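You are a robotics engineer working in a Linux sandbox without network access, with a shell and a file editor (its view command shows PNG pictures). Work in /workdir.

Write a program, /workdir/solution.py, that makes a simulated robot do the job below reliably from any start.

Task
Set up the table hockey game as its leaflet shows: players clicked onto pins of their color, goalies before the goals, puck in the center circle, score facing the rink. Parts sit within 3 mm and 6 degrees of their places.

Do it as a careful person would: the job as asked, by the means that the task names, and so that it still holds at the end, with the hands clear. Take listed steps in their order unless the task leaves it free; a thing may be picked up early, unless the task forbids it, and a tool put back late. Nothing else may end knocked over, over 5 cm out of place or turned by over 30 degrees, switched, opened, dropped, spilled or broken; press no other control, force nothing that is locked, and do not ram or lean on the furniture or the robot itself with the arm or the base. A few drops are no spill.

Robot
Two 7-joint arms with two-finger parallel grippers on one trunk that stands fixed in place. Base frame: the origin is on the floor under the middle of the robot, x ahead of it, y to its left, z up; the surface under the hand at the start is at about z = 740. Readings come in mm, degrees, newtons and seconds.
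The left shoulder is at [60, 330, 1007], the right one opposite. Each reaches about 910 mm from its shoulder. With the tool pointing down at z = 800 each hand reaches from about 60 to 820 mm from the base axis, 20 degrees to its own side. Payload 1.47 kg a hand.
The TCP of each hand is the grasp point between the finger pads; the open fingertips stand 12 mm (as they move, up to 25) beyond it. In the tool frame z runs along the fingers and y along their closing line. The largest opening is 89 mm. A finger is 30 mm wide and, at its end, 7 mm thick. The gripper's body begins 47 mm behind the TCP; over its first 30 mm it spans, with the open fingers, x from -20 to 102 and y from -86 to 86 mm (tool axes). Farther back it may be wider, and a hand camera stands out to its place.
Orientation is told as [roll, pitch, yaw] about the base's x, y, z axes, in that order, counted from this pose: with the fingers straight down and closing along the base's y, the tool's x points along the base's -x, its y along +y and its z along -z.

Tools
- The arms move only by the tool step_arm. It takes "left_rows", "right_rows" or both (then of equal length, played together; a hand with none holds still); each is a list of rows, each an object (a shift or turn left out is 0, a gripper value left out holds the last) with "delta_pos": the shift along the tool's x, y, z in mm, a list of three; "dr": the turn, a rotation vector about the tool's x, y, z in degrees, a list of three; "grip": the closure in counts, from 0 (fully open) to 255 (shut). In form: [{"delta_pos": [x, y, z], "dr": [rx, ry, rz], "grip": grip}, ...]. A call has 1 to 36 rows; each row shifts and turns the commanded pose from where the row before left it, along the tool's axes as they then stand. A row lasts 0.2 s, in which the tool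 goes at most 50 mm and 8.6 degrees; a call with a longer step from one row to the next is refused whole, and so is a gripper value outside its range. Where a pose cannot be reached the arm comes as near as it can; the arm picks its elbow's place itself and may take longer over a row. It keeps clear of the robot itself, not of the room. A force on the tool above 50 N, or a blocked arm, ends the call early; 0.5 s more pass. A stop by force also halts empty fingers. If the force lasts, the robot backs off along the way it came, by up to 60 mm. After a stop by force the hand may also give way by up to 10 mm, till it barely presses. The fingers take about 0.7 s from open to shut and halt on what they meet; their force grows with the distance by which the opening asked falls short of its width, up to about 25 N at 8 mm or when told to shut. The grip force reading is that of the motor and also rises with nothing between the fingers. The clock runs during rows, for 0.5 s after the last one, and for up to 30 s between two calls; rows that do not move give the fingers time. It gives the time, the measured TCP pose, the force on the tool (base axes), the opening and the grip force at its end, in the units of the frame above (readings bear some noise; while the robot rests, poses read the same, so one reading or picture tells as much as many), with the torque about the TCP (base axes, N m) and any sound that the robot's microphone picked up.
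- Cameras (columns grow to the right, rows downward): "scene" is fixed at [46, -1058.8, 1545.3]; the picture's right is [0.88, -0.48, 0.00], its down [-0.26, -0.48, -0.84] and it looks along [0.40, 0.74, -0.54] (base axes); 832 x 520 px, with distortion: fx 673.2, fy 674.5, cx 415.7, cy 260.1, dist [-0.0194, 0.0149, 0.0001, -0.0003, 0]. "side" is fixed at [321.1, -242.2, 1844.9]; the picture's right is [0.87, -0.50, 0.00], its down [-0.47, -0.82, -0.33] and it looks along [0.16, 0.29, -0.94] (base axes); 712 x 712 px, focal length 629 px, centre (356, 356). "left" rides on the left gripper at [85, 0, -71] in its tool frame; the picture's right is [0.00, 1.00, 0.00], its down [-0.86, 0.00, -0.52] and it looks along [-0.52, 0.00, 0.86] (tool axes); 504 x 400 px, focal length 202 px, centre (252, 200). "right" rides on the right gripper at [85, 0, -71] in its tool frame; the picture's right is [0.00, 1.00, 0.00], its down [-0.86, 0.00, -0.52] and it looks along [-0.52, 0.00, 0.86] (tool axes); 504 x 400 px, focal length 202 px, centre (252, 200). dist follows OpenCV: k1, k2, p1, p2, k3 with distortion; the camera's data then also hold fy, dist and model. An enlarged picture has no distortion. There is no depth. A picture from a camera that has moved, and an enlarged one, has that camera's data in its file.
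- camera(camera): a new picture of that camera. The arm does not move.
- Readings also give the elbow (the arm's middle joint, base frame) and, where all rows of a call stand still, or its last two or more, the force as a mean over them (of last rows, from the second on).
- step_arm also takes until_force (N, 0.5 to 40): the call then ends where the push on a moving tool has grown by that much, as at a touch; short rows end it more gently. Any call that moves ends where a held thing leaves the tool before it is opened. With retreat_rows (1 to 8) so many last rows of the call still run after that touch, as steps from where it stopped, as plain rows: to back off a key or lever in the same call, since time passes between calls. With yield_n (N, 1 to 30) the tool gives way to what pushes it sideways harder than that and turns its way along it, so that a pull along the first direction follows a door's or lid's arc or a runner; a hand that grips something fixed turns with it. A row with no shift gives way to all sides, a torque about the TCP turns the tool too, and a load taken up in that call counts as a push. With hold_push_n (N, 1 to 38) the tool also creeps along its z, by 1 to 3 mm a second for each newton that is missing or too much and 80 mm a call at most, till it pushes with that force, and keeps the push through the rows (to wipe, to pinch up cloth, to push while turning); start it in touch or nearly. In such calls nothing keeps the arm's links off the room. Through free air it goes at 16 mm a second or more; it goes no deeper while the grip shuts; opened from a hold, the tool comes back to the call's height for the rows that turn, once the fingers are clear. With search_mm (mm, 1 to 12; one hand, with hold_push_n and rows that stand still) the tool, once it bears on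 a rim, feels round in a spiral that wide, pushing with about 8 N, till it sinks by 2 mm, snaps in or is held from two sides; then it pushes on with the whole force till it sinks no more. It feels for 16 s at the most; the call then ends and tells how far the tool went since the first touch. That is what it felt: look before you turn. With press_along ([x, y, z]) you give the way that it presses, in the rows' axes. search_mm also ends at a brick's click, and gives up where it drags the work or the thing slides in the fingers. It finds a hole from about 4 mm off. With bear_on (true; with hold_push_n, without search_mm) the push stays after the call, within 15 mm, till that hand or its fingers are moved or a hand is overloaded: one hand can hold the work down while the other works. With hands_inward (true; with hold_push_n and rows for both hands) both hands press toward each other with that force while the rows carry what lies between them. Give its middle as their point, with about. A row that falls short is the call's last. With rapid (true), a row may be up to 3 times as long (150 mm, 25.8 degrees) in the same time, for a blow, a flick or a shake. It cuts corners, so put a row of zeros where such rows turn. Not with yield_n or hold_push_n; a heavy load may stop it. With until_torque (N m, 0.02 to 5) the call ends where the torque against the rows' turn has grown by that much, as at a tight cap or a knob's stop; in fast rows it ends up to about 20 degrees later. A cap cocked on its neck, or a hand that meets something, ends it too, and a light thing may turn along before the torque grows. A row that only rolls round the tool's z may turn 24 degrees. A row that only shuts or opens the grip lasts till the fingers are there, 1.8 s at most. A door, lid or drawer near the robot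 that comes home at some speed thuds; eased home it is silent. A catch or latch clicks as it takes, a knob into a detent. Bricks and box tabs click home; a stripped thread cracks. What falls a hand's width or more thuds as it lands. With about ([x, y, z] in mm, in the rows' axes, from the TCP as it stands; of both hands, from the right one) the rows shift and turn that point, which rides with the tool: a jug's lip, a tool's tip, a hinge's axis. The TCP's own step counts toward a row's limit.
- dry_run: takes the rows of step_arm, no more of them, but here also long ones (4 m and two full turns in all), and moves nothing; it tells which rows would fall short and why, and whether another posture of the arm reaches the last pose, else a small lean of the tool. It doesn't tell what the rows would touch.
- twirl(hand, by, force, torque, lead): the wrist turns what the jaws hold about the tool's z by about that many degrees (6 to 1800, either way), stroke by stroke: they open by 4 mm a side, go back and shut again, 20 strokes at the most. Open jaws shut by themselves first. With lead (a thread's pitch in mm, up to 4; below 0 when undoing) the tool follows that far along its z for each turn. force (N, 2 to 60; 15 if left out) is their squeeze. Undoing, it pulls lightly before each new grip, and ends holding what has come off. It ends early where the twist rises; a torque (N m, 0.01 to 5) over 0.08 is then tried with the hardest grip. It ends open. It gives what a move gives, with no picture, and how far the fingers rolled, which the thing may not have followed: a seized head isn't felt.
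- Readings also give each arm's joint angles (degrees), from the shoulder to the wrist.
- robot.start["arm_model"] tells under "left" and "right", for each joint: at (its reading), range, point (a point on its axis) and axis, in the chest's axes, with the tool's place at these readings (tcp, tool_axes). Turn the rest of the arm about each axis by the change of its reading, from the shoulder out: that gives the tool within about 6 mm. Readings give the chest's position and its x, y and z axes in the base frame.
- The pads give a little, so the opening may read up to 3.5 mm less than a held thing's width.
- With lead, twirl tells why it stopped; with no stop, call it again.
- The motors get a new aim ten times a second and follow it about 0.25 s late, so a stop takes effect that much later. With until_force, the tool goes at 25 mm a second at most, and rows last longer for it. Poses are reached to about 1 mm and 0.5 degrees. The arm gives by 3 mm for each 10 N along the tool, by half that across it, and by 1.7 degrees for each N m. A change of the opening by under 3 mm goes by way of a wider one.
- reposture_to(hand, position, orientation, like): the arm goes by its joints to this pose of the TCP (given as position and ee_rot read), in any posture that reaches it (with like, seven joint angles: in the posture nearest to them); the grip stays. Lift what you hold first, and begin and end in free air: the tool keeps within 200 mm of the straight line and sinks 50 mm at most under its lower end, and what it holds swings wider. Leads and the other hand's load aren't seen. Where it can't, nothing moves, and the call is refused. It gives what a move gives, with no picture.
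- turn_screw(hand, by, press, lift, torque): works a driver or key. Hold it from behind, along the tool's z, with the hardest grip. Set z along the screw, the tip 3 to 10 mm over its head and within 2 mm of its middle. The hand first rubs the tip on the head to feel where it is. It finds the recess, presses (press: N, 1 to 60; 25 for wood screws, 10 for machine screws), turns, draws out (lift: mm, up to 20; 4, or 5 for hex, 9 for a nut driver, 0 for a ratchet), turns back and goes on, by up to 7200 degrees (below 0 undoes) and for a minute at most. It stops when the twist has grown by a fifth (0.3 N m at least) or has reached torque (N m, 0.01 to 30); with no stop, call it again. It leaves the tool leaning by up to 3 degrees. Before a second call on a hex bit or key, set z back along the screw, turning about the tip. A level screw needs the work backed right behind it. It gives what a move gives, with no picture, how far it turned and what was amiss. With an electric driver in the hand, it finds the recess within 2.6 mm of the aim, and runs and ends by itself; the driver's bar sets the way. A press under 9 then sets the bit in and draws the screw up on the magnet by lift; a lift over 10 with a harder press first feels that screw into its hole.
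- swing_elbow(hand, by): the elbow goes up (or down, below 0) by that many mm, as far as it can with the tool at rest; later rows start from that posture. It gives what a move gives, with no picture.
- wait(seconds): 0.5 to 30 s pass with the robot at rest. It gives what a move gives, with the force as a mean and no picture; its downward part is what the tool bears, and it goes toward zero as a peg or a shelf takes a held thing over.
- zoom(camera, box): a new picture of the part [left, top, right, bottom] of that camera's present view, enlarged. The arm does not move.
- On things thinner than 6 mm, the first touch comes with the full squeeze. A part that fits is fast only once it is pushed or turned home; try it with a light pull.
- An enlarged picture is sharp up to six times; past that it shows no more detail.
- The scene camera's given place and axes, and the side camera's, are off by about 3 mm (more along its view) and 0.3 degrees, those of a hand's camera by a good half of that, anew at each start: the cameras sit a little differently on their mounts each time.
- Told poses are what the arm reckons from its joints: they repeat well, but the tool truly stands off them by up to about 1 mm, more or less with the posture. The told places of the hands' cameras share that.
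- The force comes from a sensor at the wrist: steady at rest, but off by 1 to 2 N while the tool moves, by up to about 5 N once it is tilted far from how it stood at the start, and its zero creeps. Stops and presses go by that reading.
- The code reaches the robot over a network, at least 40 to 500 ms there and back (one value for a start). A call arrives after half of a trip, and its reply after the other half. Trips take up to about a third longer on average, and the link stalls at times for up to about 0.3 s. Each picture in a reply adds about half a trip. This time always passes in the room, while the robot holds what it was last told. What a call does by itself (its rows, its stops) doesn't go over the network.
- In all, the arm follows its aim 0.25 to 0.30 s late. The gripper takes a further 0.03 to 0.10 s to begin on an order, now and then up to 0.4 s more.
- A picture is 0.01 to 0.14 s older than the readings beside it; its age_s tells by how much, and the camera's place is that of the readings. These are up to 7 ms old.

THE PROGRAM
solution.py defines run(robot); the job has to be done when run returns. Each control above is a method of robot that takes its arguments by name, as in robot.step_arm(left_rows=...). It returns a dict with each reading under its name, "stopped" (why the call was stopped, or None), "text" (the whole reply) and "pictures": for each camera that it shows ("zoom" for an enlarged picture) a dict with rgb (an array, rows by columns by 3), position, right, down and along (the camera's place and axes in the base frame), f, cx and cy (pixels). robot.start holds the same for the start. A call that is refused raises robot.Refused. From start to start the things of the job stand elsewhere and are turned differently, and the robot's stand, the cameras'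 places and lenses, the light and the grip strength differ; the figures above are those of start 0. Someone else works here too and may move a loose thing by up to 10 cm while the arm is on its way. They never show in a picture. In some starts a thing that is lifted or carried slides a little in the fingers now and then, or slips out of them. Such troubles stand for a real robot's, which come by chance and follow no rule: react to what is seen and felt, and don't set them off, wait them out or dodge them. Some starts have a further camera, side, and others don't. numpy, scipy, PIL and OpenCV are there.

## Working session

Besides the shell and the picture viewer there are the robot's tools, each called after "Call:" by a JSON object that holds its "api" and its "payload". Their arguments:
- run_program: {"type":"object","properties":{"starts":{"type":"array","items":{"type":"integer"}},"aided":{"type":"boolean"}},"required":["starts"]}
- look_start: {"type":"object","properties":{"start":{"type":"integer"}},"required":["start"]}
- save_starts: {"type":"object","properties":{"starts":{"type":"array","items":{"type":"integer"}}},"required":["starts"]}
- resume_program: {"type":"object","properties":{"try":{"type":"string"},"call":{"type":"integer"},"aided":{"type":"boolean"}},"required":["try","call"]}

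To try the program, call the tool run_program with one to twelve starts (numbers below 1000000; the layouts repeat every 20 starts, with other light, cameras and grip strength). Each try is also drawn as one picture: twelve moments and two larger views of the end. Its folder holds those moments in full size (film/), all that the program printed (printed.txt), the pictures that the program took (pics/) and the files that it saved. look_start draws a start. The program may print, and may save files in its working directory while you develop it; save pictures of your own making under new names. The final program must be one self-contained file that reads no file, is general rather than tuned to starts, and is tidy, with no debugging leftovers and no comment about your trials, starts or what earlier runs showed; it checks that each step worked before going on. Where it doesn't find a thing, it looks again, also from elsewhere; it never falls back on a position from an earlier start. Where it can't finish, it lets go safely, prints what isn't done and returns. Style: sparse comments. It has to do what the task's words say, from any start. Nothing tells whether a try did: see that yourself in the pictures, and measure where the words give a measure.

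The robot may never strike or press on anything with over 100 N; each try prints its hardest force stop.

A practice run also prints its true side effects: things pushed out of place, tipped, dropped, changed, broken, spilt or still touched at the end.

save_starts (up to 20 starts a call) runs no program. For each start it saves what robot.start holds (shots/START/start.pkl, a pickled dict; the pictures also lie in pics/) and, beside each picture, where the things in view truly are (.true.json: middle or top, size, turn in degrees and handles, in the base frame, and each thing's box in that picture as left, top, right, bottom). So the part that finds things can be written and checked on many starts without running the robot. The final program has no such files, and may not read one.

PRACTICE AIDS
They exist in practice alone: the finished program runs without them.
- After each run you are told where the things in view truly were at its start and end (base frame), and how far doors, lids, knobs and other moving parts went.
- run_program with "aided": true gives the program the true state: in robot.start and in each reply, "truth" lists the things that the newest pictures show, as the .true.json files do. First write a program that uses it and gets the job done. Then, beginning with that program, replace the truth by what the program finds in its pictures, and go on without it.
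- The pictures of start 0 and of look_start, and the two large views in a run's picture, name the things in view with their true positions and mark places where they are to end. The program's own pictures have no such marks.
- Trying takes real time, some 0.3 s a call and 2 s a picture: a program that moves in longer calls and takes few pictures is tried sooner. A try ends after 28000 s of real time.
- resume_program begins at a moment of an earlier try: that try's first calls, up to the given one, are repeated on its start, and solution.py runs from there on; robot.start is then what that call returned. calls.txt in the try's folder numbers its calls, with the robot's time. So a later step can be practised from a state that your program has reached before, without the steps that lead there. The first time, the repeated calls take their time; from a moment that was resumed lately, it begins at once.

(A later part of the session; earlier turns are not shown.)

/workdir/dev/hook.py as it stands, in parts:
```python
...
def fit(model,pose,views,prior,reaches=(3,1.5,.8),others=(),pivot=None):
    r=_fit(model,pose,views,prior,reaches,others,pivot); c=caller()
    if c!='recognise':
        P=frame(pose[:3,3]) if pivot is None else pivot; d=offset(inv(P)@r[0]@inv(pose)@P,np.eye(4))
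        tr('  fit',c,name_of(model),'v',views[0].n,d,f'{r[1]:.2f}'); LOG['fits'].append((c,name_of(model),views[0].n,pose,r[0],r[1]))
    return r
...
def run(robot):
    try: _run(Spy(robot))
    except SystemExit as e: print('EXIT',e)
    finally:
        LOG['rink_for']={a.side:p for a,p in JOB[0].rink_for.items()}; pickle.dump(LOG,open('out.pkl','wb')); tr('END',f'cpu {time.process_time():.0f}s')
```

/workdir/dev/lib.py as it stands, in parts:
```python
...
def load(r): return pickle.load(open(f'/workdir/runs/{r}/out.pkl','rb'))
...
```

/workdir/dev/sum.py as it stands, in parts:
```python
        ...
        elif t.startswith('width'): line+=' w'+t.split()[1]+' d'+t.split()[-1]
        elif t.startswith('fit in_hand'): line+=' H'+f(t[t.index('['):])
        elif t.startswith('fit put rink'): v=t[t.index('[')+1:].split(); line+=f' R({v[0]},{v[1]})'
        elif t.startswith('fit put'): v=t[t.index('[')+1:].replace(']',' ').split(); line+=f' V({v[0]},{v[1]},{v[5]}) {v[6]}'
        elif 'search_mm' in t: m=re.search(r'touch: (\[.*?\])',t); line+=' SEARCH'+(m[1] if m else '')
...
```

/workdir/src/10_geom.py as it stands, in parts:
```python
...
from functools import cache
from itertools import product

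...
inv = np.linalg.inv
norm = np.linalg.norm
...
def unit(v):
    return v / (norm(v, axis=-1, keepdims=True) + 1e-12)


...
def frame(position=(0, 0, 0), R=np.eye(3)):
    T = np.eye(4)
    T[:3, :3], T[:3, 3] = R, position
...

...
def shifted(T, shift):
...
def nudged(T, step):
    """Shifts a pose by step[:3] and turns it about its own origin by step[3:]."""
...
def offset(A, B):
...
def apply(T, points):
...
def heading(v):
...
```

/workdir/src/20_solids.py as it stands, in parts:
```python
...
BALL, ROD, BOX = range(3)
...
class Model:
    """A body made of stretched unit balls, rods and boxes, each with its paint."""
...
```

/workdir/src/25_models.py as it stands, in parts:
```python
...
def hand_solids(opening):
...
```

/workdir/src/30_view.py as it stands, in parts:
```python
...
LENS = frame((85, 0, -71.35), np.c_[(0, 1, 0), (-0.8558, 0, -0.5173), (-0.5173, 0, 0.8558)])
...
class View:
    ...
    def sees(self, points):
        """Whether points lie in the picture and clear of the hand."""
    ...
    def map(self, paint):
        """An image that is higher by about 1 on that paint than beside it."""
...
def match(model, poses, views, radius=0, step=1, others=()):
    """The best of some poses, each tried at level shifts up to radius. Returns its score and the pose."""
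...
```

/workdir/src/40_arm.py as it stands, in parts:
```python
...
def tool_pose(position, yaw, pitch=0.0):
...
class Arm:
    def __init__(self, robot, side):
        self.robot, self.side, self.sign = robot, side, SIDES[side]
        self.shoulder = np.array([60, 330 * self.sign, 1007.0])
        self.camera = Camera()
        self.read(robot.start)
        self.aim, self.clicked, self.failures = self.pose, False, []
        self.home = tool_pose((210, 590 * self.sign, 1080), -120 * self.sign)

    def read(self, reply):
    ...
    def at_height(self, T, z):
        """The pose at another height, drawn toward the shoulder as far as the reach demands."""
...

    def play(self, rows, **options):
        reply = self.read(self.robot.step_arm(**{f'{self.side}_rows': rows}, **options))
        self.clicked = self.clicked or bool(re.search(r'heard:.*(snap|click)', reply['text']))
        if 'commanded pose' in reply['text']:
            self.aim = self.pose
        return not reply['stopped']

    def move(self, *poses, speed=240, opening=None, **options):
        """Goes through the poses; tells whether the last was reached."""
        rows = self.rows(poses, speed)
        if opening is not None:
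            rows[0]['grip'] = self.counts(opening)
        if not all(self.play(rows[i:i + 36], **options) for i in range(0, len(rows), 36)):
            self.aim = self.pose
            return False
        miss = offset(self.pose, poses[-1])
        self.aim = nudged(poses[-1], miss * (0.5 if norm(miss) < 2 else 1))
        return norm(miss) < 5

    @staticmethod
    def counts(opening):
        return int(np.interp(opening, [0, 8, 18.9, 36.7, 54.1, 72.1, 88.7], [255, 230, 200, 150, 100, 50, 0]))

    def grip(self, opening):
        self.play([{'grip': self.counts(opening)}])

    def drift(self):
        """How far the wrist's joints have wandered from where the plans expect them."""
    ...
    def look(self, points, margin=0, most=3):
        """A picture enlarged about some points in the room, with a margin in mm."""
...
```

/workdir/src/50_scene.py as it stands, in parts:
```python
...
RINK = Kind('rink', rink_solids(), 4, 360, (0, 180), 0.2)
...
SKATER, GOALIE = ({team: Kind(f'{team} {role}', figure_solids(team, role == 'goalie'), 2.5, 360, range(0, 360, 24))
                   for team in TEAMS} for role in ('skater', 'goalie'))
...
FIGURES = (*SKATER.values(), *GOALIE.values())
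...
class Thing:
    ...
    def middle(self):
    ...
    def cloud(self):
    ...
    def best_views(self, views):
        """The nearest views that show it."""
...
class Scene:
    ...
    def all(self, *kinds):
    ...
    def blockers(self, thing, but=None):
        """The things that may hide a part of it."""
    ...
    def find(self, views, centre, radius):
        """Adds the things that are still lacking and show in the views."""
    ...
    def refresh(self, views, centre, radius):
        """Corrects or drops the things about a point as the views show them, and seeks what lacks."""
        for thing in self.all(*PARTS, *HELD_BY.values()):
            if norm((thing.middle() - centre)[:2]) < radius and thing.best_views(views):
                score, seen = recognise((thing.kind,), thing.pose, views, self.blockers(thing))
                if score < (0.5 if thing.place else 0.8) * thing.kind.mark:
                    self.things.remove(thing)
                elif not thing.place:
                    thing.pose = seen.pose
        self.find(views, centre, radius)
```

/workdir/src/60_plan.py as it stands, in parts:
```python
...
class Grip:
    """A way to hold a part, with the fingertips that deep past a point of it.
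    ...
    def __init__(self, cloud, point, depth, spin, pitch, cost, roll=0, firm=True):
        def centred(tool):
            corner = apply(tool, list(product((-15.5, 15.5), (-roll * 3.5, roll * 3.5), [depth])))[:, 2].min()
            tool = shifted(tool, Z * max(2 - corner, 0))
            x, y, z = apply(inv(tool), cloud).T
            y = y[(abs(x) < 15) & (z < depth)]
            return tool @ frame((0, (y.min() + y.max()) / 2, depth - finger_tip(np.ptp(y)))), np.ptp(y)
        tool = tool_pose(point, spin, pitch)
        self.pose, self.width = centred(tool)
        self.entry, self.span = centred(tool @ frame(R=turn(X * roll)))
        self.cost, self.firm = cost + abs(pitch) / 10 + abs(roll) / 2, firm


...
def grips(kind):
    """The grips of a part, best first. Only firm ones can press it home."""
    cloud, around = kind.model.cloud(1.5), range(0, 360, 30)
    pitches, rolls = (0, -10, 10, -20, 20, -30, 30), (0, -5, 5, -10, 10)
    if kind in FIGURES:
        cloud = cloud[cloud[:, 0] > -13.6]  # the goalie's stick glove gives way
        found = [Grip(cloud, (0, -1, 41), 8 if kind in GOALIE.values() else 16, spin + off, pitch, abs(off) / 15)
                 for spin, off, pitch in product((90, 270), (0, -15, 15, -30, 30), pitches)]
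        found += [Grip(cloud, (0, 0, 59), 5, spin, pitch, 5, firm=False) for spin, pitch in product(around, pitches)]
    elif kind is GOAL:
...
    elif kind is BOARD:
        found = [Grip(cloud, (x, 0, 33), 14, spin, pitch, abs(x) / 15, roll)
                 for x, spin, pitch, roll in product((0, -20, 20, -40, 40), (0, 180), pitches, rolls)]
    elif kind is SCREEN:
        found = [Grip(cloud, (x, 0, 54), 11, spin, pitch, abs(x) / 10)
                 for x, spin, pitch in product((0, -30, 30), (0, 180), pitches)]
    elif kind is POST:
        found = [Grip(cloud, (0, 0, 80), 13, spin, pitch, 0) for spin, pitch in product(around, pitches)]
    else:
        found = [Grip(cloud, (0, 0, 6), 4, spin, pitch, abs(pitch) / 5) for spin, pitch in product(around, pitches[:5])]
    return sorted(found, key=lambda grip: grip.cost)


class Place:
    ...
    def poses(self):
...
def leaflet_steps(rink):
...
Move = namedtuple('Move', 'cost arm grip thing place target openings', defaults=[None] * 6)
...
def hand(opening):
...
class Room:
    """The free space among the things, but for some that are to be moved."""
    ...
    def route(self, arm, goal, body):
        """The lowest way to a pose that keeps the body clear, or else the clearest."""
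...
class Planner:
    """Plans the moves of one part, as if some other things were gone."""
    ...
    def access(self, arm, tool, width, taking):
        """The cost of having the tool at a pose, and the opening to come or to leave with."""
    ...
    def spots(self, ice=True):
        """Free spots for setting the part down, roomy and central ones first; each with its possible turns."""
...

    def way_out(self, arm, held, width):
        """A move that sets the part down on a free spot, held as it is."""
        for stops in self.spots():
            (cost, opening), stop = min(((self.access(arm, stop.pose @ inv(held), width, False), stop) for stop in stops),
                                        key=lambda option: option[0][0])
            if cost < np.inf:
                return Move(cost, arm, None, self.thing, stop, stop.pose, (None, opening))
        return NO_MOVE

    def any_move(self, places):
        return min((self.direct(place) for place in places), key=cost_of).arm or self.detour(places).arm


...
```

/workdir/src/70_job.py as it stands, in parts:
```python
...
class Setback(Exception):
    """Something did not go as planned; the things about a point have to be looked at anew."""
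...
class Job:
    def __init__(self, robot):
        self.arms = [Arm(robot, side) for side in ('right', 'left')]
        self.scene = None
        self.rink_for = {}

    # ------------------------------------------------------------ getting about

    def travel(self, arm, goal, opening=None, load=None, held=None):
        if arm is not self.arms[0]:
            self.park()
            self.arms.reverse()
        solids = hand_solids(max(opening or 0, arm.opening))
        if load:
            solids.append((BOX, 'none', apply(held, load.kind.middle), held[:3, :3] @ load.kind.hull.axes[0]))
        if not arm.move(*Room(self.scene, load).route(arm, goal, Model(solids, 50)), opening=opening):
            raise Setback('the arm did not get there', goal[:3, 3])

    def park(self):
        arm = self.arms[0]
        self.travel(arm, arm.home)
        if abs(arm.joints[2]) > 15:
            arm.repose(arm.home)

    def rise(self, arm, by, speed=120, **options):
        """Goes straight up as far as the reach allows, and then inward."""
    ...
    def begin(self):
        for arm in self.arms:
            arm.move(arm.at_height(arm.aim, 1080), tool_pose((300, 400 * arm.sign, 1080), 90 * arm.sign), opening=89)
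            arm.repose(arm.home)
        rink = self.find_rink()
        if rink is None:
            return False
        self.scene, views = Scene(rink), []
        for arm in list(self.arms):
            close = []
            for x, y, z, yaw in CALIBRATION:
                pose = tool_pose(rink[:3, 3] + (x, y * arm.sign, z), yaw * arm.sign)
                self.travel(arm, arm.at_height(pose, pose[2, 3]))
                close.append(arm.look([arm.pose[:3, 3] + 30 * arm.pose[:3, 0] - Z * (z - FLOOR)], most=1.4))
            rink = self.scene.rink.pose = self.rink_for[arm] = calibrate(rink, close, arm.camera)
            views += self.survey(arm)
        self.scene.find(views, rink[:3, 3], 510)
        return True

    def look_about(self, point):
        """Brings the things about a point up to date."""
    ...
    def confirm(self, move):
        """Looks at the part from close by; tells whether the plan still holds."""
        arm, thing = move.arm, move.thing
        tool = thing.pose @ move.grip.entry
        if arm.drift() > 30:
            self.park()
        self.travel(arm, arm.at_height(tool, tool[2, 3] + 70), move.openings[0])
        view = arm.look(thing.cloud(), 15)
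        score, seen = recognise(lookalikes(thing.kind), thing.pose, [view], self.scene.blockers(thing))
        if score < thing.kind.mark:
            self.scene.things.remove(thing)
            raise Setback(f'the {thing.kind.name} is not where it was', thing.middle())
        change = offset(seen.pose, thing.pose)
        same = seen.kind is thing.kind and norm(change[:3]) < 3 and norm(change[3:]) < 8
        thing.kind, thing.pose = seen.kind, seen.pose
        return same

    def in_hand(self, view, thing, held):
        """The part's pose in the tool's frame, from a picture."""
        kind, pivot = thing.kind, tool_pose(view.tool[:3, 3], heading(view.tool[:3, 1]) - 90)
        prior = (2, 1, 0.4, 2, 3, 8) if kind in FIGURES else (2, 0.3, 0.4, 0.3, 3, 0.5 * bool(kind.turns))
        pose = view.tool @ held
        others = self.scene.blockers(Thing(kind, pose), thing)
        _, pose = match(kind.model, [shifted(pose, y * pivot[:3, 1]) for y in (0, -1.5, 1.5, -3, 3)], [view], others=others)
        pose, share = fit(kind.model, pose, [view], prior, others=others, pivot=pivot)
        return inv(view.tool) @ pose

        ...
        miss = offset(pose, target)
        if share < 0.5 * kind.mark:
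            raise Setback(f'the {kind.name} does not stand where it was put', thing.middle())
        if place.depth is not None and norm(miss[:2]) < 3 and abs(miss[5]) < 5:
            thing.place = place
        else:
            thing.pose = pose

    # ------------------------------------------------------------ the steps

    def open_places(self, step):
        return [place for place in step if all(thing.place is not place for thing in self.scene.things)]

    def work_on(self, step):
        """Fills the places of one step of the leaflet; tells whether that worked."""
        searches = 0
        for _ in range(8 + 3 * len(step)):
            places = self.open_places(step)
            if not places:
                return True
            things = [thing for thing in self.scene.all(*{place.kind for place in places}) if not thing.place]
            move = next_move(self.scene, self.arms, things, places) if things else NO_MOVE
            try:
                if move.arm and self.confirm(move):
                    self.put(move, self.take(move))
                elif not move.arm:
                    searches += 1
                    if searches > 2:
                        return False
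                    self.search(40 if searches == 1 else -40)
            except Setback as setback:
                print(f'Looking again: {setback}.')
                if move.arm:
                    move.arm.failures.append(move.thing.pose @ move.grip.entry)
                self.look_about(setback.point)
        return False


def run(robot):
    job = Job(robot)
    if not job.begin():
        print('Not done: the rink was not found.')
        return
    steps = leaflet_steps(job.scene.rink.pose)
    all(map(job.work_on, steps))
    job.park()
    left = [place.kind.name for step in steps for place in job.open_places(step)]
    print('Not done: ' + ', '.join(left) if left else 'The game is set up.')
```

```bash
cd /workdir; python3 - <<'E'
p='/workdir/src/40_arm.py'; s=open(p).read()
a=s.index("    def play(self"); b=s.index("    @staticmethod")
s=s[:a]+'''    def play(self, rows, **options):
        reply = self.read(self.robot.step_arm(**{f'{self.side}_rows': rows}, **options))
        for sound in re.findall(r'snap|click|pop', ' '.join(re.findall(r'heard:.*', reply['text']))):
            self.clicked = sound != 'pop'
        if reply['stopped'] or 'commanded pose' in reply['text']:
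            self.aim = self.pose
        return not reply['stopped']

    def move(self, *poses, speed=240, opening=None, **options):
        """Goes through the poses; tells whether the last was reached."""
        for way in (poses, poses[-1:]):
            rows = self.rows(way, speed)
            if opening is not None:
                rows[0]['grip'] = self.counts(opening)
            if not all(self.play(rows[i:i + 36], **options) for i in range(0, len(rows), 36)):
                return False
            miss = offset(self.pose, way[-1])
            self.aim = nudged(way[-1], miss * (0.5 if norm(miss) < 2 else 1))
            if norm(miss) < 3 or options:
                return True
        return False

'''+s[b:]
s=s.replace("self.aim, self.clicked, self.failures = self.pose, False, []","self.aim, self.clicked, self.failures = self.pose, False, []\n        self.load = self.held = None  # the part in the hand, and its pose in the tool's frame")
open(p,'w').write(s)

p='/workdir/src/60_plan.py'; s=open(p).read()
s=s.replace("""        cloud = cloud[cloud[:, 0] > -13.6]  # the goalie's stick glove gives way
        found = [Grip(cloud, (0, -1, 41), 8 if kind in GOALIE.values() else 16, spin + off, pitch, abs(off) / 15)""","""        cloud = cloud[abs(cloud[:, 0]) < 13.6]  # the pads bear on the elbows
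        found = [Grip(cloud, (0, -1, 41), 10 if kind in GOALIE.values() else 16, spin + off, pitch, abs(off) / 8)""")
s=s.replace("self.cost, self.firm = cost + abs(pitch) / 10 + abs(roll) / 2, firm","self.cost, self.firm = cost + max(pitch / 7, -pitch / 10) + abs(roll) / 2, firm")
a=s.index("    def way_out("); b=s.index("    def any_move(")
s=s[:a]+'''    def ways_out(self, arm):
        """Moves that set the part down on a free spot, held as it is."""
        for stops in self.spots():
            options = [(*self.access(arm, stop.pose @ inv(arm.held), arm.opening + 3, False), stop) for stop in stops]
            cost, opening, stop = min(options, key=lambda option: option[0])
            if cost < np.inf:
                yield Move(cost, arm, None, self.thing, stop, stop.pose, (None, opening))

'''+s[b:]
open(p,'w').write(s)

p='/workdir/src/50_scene.py'; s=open(p).read()
s=s.replace("""            if norm((thing.middle() - centre)[:2]) < radius and thing.best_views(views):
""","""            if norm((thing.middle() - centre)[:2]) < radius and any(v.sees(thing.cloud()).mean() > 0.8 for v in views):
""").replace("(0.5 if thing.place else 0.8)","(0.3 if thing.place else 0.8)")
open(p,'w').write(s)

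p='/workdir/src/70_job.py'; s=open(p).read()
s=s.replace("        self.rink_for = {}\n","        self.steps = []\n").replace("rink = self.scene.rink.pose = self.rink_for[arm] = calibrate","rink = self.scene.rink.pose = calibrate")
s=s.replace("        self.scene.find(views, rink[:3, 3], 510)\n","        self.scene.find(views, rink[:3, 3], 510)\n        self.steps = leaflet_steps(rink)\n")
s=s.replace("    steps = leaflet_steps(job.scene.rink.pose)\n    all(map(job.work_on, steps))","    all(map(job.work_on, job.steps))").replace("for step in steps for place","for step in job.steps for place")
a=s.index("    def travel("); b=s.index("    def park(")
s=s[:a]+'''    def travel(self, arm, goal, opening=None):
        if arm is not self.arms[0]:
            self.park()
            self.arms.reverse()
        solids = hand_solids(max(opening or 0, arm.opening))
        if arm.load:
            kind = arm.load.kind
            solids.append((BOX, 'none', apply(arm.held, kind.middle), arm.held[:3, :3] @ kind.hull.axes[0]))
        return arm.move(*Room(self.scene, arm.load).route(arm, goal, Model(solids, 50)), opening=opening)

'''+s[b:]
s=s.replace("""        self.travel(arm, arm.at_height(tool, tool[2, 3] + 70), move.openings[0])
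""","""        if not self.travel(arm, arm.at_height(tool, tool[2, 3] + 70), move.openings[0]):
            raise Setback(f'the arm did not get to the {thing.kind.name}', thing.middle())
""")
a=s.index("    def in_hand("); b=s.index("    # ------------------------------------------------------------ the steps")
s=s[:a]+'''    def measure_load(self, arm, view):
        """Finds how the part sits in the hand."""
        kind, pose = arm.load.kind, view.tool @ arm.held
        pivot = tool_pose(view.tool[:3, 3], heading(view.tool[:3, 1]) - 90)
        prior = (2, 1, 0.4, 2, 3, 8) if kind in FIGURES else (2, 0.3, 0.4, 0.3, 3, 0.5 * bool(kind.turns))
        others = self.scene.blockers(Thing(kind, pose), arm.load)
        _, pose = match(kind.model, [shifted(pose, y * pivot[:3, 1]) for y in (0, -1.5, 1.5, -3, 3)], [view], others=others)
        pose, share = fit(kind.model, pose, [view], prior, others=others, pivot=pivot)
        arm.held = inv(view.tool) @ pose

    def measure_rink(self, view, point, part):
        """How the rink about a point is displaced in a view; half of that is taken as its true shift."""
        scene = self.scene
        others = [(thing.kind.model, thing.pose) for thing in scene.things + [part] if thing.place or thing is part]
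        rink, _ = fit(RINK.model, scene.rink.pose, [view], (2, 2, 0.4, 0, 0, 0.2), (3.5, 1.5, 0.8), others, frame(point))
        change = rink @ inv(scene.rink.pose)
        half = nudged(scene.rink.pose, offset(rink, scene.rink.pose) * (0.5, 0.5, 0, 0, 0, 0.5)) @ inv(scene.rink.pose)
        for item in [scene.rink, *(thing for thing in scene.things if thing.place), *sum(self.steps, [])]:
            item.pose = half @ item.pose
        return change

    # ------------------------------------------------------------ handling

    def take(self, move):
        arm, thing, grip = move.arm, move.thing, move.grip
        tool = thing.pose @ grip.entry
        arm.move(shifted(tool, 45 * unit(Z - tool[2, 1] * tool[:3, 1])), speed=120, opening=move.openings[0])
        if arm.move(tool, speed=25, until_force=4):
            arm.grip(0)
            if -7.5 < arm.opening - grip.width < 5 and arm.opening > 2:
                arm.load, arm.held, arm.width, thing.place = thing, inv(grip.pose), arm.opening, None
                self.rise(arm, 45, 60)
                return self.check_hold(arm)
            arm.grip(move.openings[0])
        self.rise(arm, 70)
        raise Setback(f'the {thing.kind.name} could not be gripped', thing.middle())

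    def check_hold(self, arm):
        if arm.opening < arm.width - 4:
            thing, arm.load = arm.load, None
            self.scene.things.remove(thing)
            self.look_about(arm.pose[:3, 3])
            raise SystemExit(f'the {thing.kind.name} slipped out')

    def seat(self, arm, place, tool):
        """Lowers the part till it sits; tells whether it does."""
        def push(force, aside=0):
            arm.move(shifted(arm.aim, aside + Z * (tool[2, 3] - 8 - arm.aim[2, 3])), speed=15, until_force=force)

        def short():
            return arm.pose[2, 3] - tool[2, 3]
        arm.clicked = False
        arm.move(shifted(tool, Z * ((place.depth or 0) + 4)), speed=40)
        unloaded, searched = arm.force, False
        push(12 if place.depth else 3)
        if not place.depth:
            return short() < 4
        for _ in range(3):
            if arm.clicked if place.kind in FIGURES else short() < 2.5:
                return True
            if short() < place.depth - 2.5:
                push(18, np.clip(0.2 * (arm.force - unloaded), -1.5, 1.5) * (1, 1, 0))
            elif not searched:
                searched = True
                arm.play([{}] * 4, hold_push_n=15, search_mm=4, press_along=(-arm.aim[2, :3]).tolist())
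        return False

    def put(self, move):
        """Brings the part to a place and lets go of it there; tells whether it could."""
        arm, thing, place, kind = move.arm, move.thing, move.place, move.thing.kind
        target, turned = move.target, inv(place.pose) @ move.target
        for attempt in range(3):
            arrived = self.travel(arm, shifted(target, Z * ((place.depth or 0) + 16)) @ inv(arm.held))
            self.check_hold(arm)
            if not arrived:
                break
            view = arm.look(np.r_[apply(arm.pose @ arm.held, kind.cloud), [target[:3, 3]]], 25, 2.2)
            self.measure_load(arm, view)
            if place.depth is not None:
                target = place.pose @ turned
                target = self.measure_rink(view, target[:3, 3], Thing(kind, view.tool @ arm.held)) @ target
            if self.seat(arm, place, target @ inv(arm.held)):
                arm.grip(move.openings[1])
                arm.load, thing.pose = None, place.pose @ turned
                self.rise(arm, 70)
                return True
            arm.move(shifted(arm.aim, Z * ((place.depth or 0) + 8)), speed=60)
        arm.failures.append(target @ inv(arm.held))
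        return False

    def verify(self, move):
        """Looks whether the part stands where it was put."""
        arm, thing, kind = move.arm, move.thing, move.thing.kind
        view = arm.look(thing.cloud(), 20)
        pose, share = fit(kind.model, thing.pose, [view], (3, 3, 0.3, 0.3, 0.3, 6 * bool(kind.turns)),
                          others=self.scene.blockers(thing))
        if share < 0.5 * kind.mark:
            raise Setback(f'the {kind.name} does not stand where it was put', thing.middle())
        if move.place.depth is not None and (arm.clicked or kind not in FIGURES):
            miss = offset(pose, self.measure_rink(view, pose[:3, 3], thing) @ thing.pose)
            if norm(miss[:2]) < (4 if move.place.depth else 2.2) and abs(miss[5]) < 4.5:
                thing.place = move.place
                return
        thing.pose = pose

    def carry_out(self, move):
        self.take(move)
        for way in chain([move], islice(Planner(self.scene, self.arms, move.thing).ways_out(move.arm), 3)):
            if self.put(way):
                return self.verify(way)
        raise SystemExit('cannot put down')

'''+s[b:]
s=s.replace("self.put(move, self.take(move))","self.carry_out(move)")
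open(p,'w').write(s)
p='/workdir/src/10_geom.py'; s=open(p).read()
s=s.replace("import product","import chain, islice, product"); open(p,'w').write(s)
p='/workdir/dev/hook.py'; s=open(p).read()
s=s.replace("LOG['rink_for']={a.side:p for a,p in JOB[0].rink_for.items()}; ","")
open(p,'w').write(s)
p='/workdir/dev/sum.py'; s=open(p).read()
s=s.replace("fit in_hand","fit measure_load").replace("fit put rink","fit measure_rink").replace("'fit put'","'fit verify'").replace('''"'until_force': 20" in t: line+=' PRESS\'''','''"'until_force': 18" in t: line+=' PRESS\'''')
open(p,'w').write(s)
E
python3 - <<'E'
import numpy as np
exec(open('/workdir/dev/lib.py').read())
for p in (30,-30): print(p, (tool_pose((0,0,0),0,p)@LENS)[:3,3])
E
python3 dev/build.py dev/hook.py
```

```text
30 [-37.94   0.   104.29]
-30 [-109.29    0.     19.29]
1452 lines
```

```bash
cd /workdir && ls && wc -l src/*.py solution.py && cat src/60_plan.py
```

```text
dev
my
pics
runs
shots
solution.py
src
start0
    81 src/10_geom.py
   122 src/20_solids.py
    85 src/25_models.py
   255 src/30_view.py
   151 src/40_arm.py
   154 src/50_scene.py
   240 src/60_plan.py
   290 src/70_job.py
  1452 solution.py
  2830 total


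# ---------------------------------------------------------------- grips and plans

class Grip:
    """A way to hold a part, with the fingertips that deep past a point of it.

    The tool may come rolled to one side; the flat sides of the part then square up to the pads.
    """

    def __init__(self, cloud, point, depth, spin, pitch, cost, roll=0, firm=True):
        def centred(tool):
            corner = apply(tool, list(product((-15.5, 15.5), (-roll * 3.5, roll * 3.5), [depth])))[:, 2].min()
            tool = shifted(tool, Z * max(2 - corner, 0))
            x, y, z = apply(inv(tool), cloud).T
            y = y[(abs(x) < 15) & (z < depth)]
            return tool @ frame((0, (y.min() + y.max()) / 2, depth - finger_tip(np.ptp(y)))), np.ptp(y)
        tool = tool_pose(point, spin, pitch)
        self.pose, self.width = centred(tool)
        self.entry, self.span = centred(tool @ frame(R=turn(X * roll)))
        self.cost, self.firm = cost + max(pitch / 7, -pitch / 10) + abs(roll) / 2, firm


@cache
def grips(kind):
    """The grips of a part, best first. Only firm ones can press it home."""
    cloud, around = kind.model.cloud(1.5), range(0, 360, 30)
    pitches, rolls = (0, -10, 10, -20, 20, -30, 30), (0, -5, 5, -10, 10)
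    if kind in FIGURES:
        cloud = cloud[abs(cloud[:, 0]) < 13.6]  # the pads bear on the elbows
        found = [Grip(cloud, (0, -1, 41), 10 if kind in GOALIE.values() else 16, spin + off, pitch, abs(off) / 8)
                 for spin, off, pitch in product((90, 270), (0, -15, 15, -30, 30), pitches)]
        found += [Grip(cloud, (0, 0, 59), 5, spin, pitch, 5, firm=False) for spin, pitch in product(around, pitches)]
    elif kind is GOAL:
        found = [Grip(cloud, (x, 0, 25), 11, spin, pitch, abs(x) / 5, roll)
                 for x, spin, pitch, roll in product((0, -7, 7), (0, 180), pitches, rolls)]
    elif kind is BOARD:
        found = [Grip(cloud, (x, 0, 33), 14, spin, pitch, abs(x) / 15, roll)
                 for x, spin, pitch, roll in product((0, -20, 20, -40, 40), (0, 180), pitches, rolls)]
    elif kind is SCREEN:
        found = [Grip(cloud, (x, 0, 54), 11, spin, pitch, abs(x) / 10)
                 for x, spin, pitch in product((0, -30, 30), (0, 180), pitches)]
    elif kind is POST:
        found = [Grip(cloud, (0, 0, 80), 13, spin, pitch, 0) for spin, pitch in product(around, pitches)]
    else:
        found = [Grip(cloud, (0, 0, 6), 4, spin, pitch, abs(pitch) / 5) for spin, pitch in product(around, pitches[:5])]
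    return sorted(found, key=lambda grip: grip.cost)


class Place:
    """Where a part is set down: that deep over pins or into a hole, or loosely if depth is None."""

    def __init__(self, kind, pose, depth=None):
        self.kind, self.pose, self.depth = kind, pose, depth

    def poses(self):
        turns = range(0, 360, 30) if not self.kind.turns else (0, 180) if self.kind is SCREEN else (0,)
        return [self.pose @ upright(0, 0, 0, yaw) for yaw in turns]


def leaflet_steps(rink):
    def place(kind, depth, *where):
        return Place(kind, rink @ upright(*where), depth)
    ends = (-1, 1)
    return [[place(GOAL, 8, s * GOAL_LINE, 0, FLOOR, 90 + 90 * s) for s in ends],
            *([place((SKATER if i else GOALIE)[team], 8, s * x, y, FLOOR) for i, (x, y) in enumerate(PINS)]
              for team, s in TEAMS.items()),
            [place(PUCK, 0, 0, 0, FLOOR)],
            [place(SCREEN, 14, s * SLOT, 0, BOARDS - 14, 90) for s in ends],
            [place(POST, 20, s * HOLE[0], HOLE[1], BOARDS - 20) for s in ends],
            [place(BOARD, 16, 0, HOLE[1], BOARDS + 64)]]


Move = namedtuple('Move', 'cost arm grip thing place target openings', defaults=[None] * 6)
NO_MOVE = Move(np.inf)


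@cache
def hand(opening):
    return Model(hand_solids(opening), 50)


class Room:
    """The free space among the things, but for some that are to be moved."""

    def __init__(self, scene, *but):
        things = [thing for thing in scene.things if thing not in but]
        self.points = np.concatenate([thing.cloud() for thing in things])
        self.doubt = np.concatenate([np.full(len(t.kind.cloud), DOUBT.get(t.kind, 0)) for t in things])
        self.tree = cKDTree(self.points)

    def clearance(self, body, pose):
        centres, radii = apply(pose, body.centre), norm(body.axes, axis=(1, 2)) + 25
        near = np.unique(np.concatenate(self.tree.query_ball_point(centres, radii))).astype(int)
        return np.min(body.distance(apply(inv(pose), self.points[near])) - self.doubt[near], initial=25)

    def opening(self, tool, width, gaps):
        """The opening that leaves most room on both sides of the fingers: that room, the opening."""
        best = -np.inf, None
        for gap in gaps:
            if gap > best[0]:
                opening = round(min(width + 2 * gap, 88))
                best = max(best, (min(gap, self.clearance(hand(opening), tool)), opening))
        return best

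    def route(self, arm, goal, body):
        """The lowest way to a pose that keeps the body clear, or else the clearest."""
        def lack(A, B, need):
            d = offset(A, B)
            poses = arm.between(A, B, np.linspace(0, 1, 2 + int(norm(d[:3]) / 15 + norm(d[3:]) / 5)))
            return max(max(need - self.clearance(body, T), -arm.slack(T) - 3) for T in poses)
        start, ways = arm.aim, []
        needs = [min(self.clearance(body, T) - 1, 14) for T in (start, goal)]
        low = max(start[2, 3], goal[2, 3])
        for height in np.arange(low, max(low, HIGH) + 31, 15):
            up, over = arm.at_height(start, height), arm.at_height(goal, height)
            ways.append((max(lack(start, up, needs[0]), lack(up, over, 14), lack(over, goal, needs[1])), [up, over, goal]))
            if ways[-1][0] <= 0:
                break
        return min(ways, key=lambda way: way[0])[1]


class Planner:
    """Plans the moves of one part, as if some other things were gone."""

    def __init__(self, scene, arms, thing, *gone):
        self.scene, self.arms, self.thing, self.room = scene, arms, thing, Room(scene, thing, *gone)
        self.known = {}

    def access(self, arm, tool, width, taking):
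        """The cost of having the tool at a pose, and the opening to come or to leave with."""
        key = arm, taking, round(width), np.round(tool, 2).tobytes()
            slack, room, opening = min(arm.slack(tool), arm.slack(shifted(tool, Z * 45))), 0, None
            if slack > 0:
                room, opening = self.room.opening(tool, width, (8, 5, 3) if taking else (5, 3.5, 2))
            spare = room - (2 if taking else 1)
            cost = 3 * ramp(-slack, -25, 0) + 6 * ramp(-spare, -4 if taking else -2, 0) ** 2
            cost += sum(4 * math.exp(-(norm(offset(tool, T)) / 25) ** 2) for T in arm.failures)
            self.known[key] = cost if spare >= 0 else np.inf, opening

    def direct(self, place, start=None, limit=np.inf):
        """The best single move of the part to a place."""
        best, targets = Move(limit), place.poses()
        start = self.thing.pose if start is None else start
        for grip, arm in product(grips(self.thing.kind), self.arms) if place.kind is self.thing.kind else ():
            if grip.cost < best.cost and (grip.firm or place.depth is None):
                take, wide = self.access(arm, start @ grip.entry, grip.span, True)
                for target in targets:
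                    if grip.cost + take < best.cost:
                        put, narrow = self.access(arm, target @ grip.pose, grip.width, False)
                        cost = grip.cost + take + put + 0.2 * (arm is not self.arms[0])
                        if cost < best.cost:
                            best = Move(cost, arm, grip, self.thing, place, target, (wide, narrow))
        return best if best.arm else NO_MOVE

    def spots(self, ice=True):
        """Free spots for setting the part down, roomy and central ones first; each with its possible turns."""
        kind, rink, taken = self.thing.kind, self.scene.rink.pose, [self.thing.pose]
        corners = np.array(list(product(*zip(kind.cloud.min(0), kind.cloud.max(0)))))

        def free(pose):
            x, y, _ = abs(apply(inv(rink), apply(pose, corners)).T)
            if pose[2, 3] > TABLE + 1:
                held_up = ice and x.max() < 192 and y.max() < 107
            else:
                held_up = self.scene.on_table(apply(pose, corners))
            return held_up and self.room.clearance(kind.hull, pose) > 6

        def merit(pose):
            return norm((pose - rink)[:2, 3]) / 15 - min(self.room.tree.query(apply(pose, Z * 15))[0], kind.radius + 30)
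        poses = [rink @ upright(x, y, FLOOR * (abs(x) < 210 and abs(y) < 125))
                 for x, y in product(range(-352, 353, 22), range(-220, 221, 22))]
        for pose in sorted(poses, key=merit) if kind not in HELD_BY else ():
            if len(taken) < 12 and all(norm((pose - other)[:2, 3]) > 60 for other in taken):
                turns = [pose @ upright(0, 0, 0, yaw) @ frame(-kind.middle * (1, 1, 0))
                         for yaw in range(0, 360 if kind.turns else 1, 30)]
                if stops := [Place(kind, T) for T in turns if free(T)]:
                    taken.append(pose)
                    yield stops

    def detour(self, places, limit=np.inf):
        """The first of two moves that set the part down on the way, for another grip or the other hand."""
        best = Move(limit - 4)
        for stops in self.spots():
            for stop in stops:
                first = self.direct(stop, limit=best.cost)
                for place in places if first.arm else ():
                    cost = first.cost + self.direct(place, stop.pose, best.cost - first.cost).cost
                    if cost < best.cost:
                        best = first._replace(cost=cost)
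            if best.arm:
                return best._replace(cost=best.cost + 4)
        return NO_MOVE

    def ways_out(self, arm):
        """Moves that set the part down on a free spot, held as it is."""
        for stops in self.spots():
            options = [(*self.access(arm, stop.pose @ inv(arm.held), arm.opening + 3, False), stop) for stop in stops]
            cost, opening, stop = min(options, key=lambda option: option[0])
            if cost < np.inf:
                yield Move(cost, arm, None, self.thing, stop, stop.pose, (None, opening))

    def any_move(self, places):
        return min((self.direct(place) for place in places), key=cost_of).arm or self.detour(places).arm


def cost_of(move):
    return move.cost


def next_move(scene, arms, things, places):
    """Shares the places out among the parts and gives the easiest move; arms[0] is the one at work."""
    planners = [Planner(scene, arms, thing) for thing in things]
    moves = [[planner.direct(place) for place in places] for planner in planners]
    pairs = zip(*linear_sum_assignment([[min(move.cost, 30) for move in row] for row in moves]))
    best = min((moves[i][j] for i, j in pairs), key=cost_of)
    for planner in planners if best.cost > 8 else ():
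        best = min(best, planner.detour(places, best.cost), key=cost_of)
    return best if best.arm else making_way(scene, arms, things, places)


def making_way(scene, arms, things, places):
    """A move of another part that frees one of these: on to an open place of its kind, or aside."""
    for thing, other in product(things, scene.things):
        if other.place and other.kind is thing.kind and Planner(scene, arms, thing, other).any_move([other.place]):
            move = min(map(Planner(scene, arms, other).direct, places), key=cost_of)
            if move.arm:
                return move
    loose = [thing for thing in scene.all(*PARTS) if not thing.place]
    for thing in things:
        for other in sorted(loose, key=thing.gap)[1:5]:
            if Planner(scene, arms, thing, other).any_move(places):
                planner = Planner(scene, arms, other)
                for stops in planner.spots(ice=False):
                    move = min(map(planner.direct, stops), key=cost_of)
                    if move.arm and norm((move.target - thing.pose)[:2, 3]) > 110 + other.kind.radius:
                        return move
    return NO_MOVE
```

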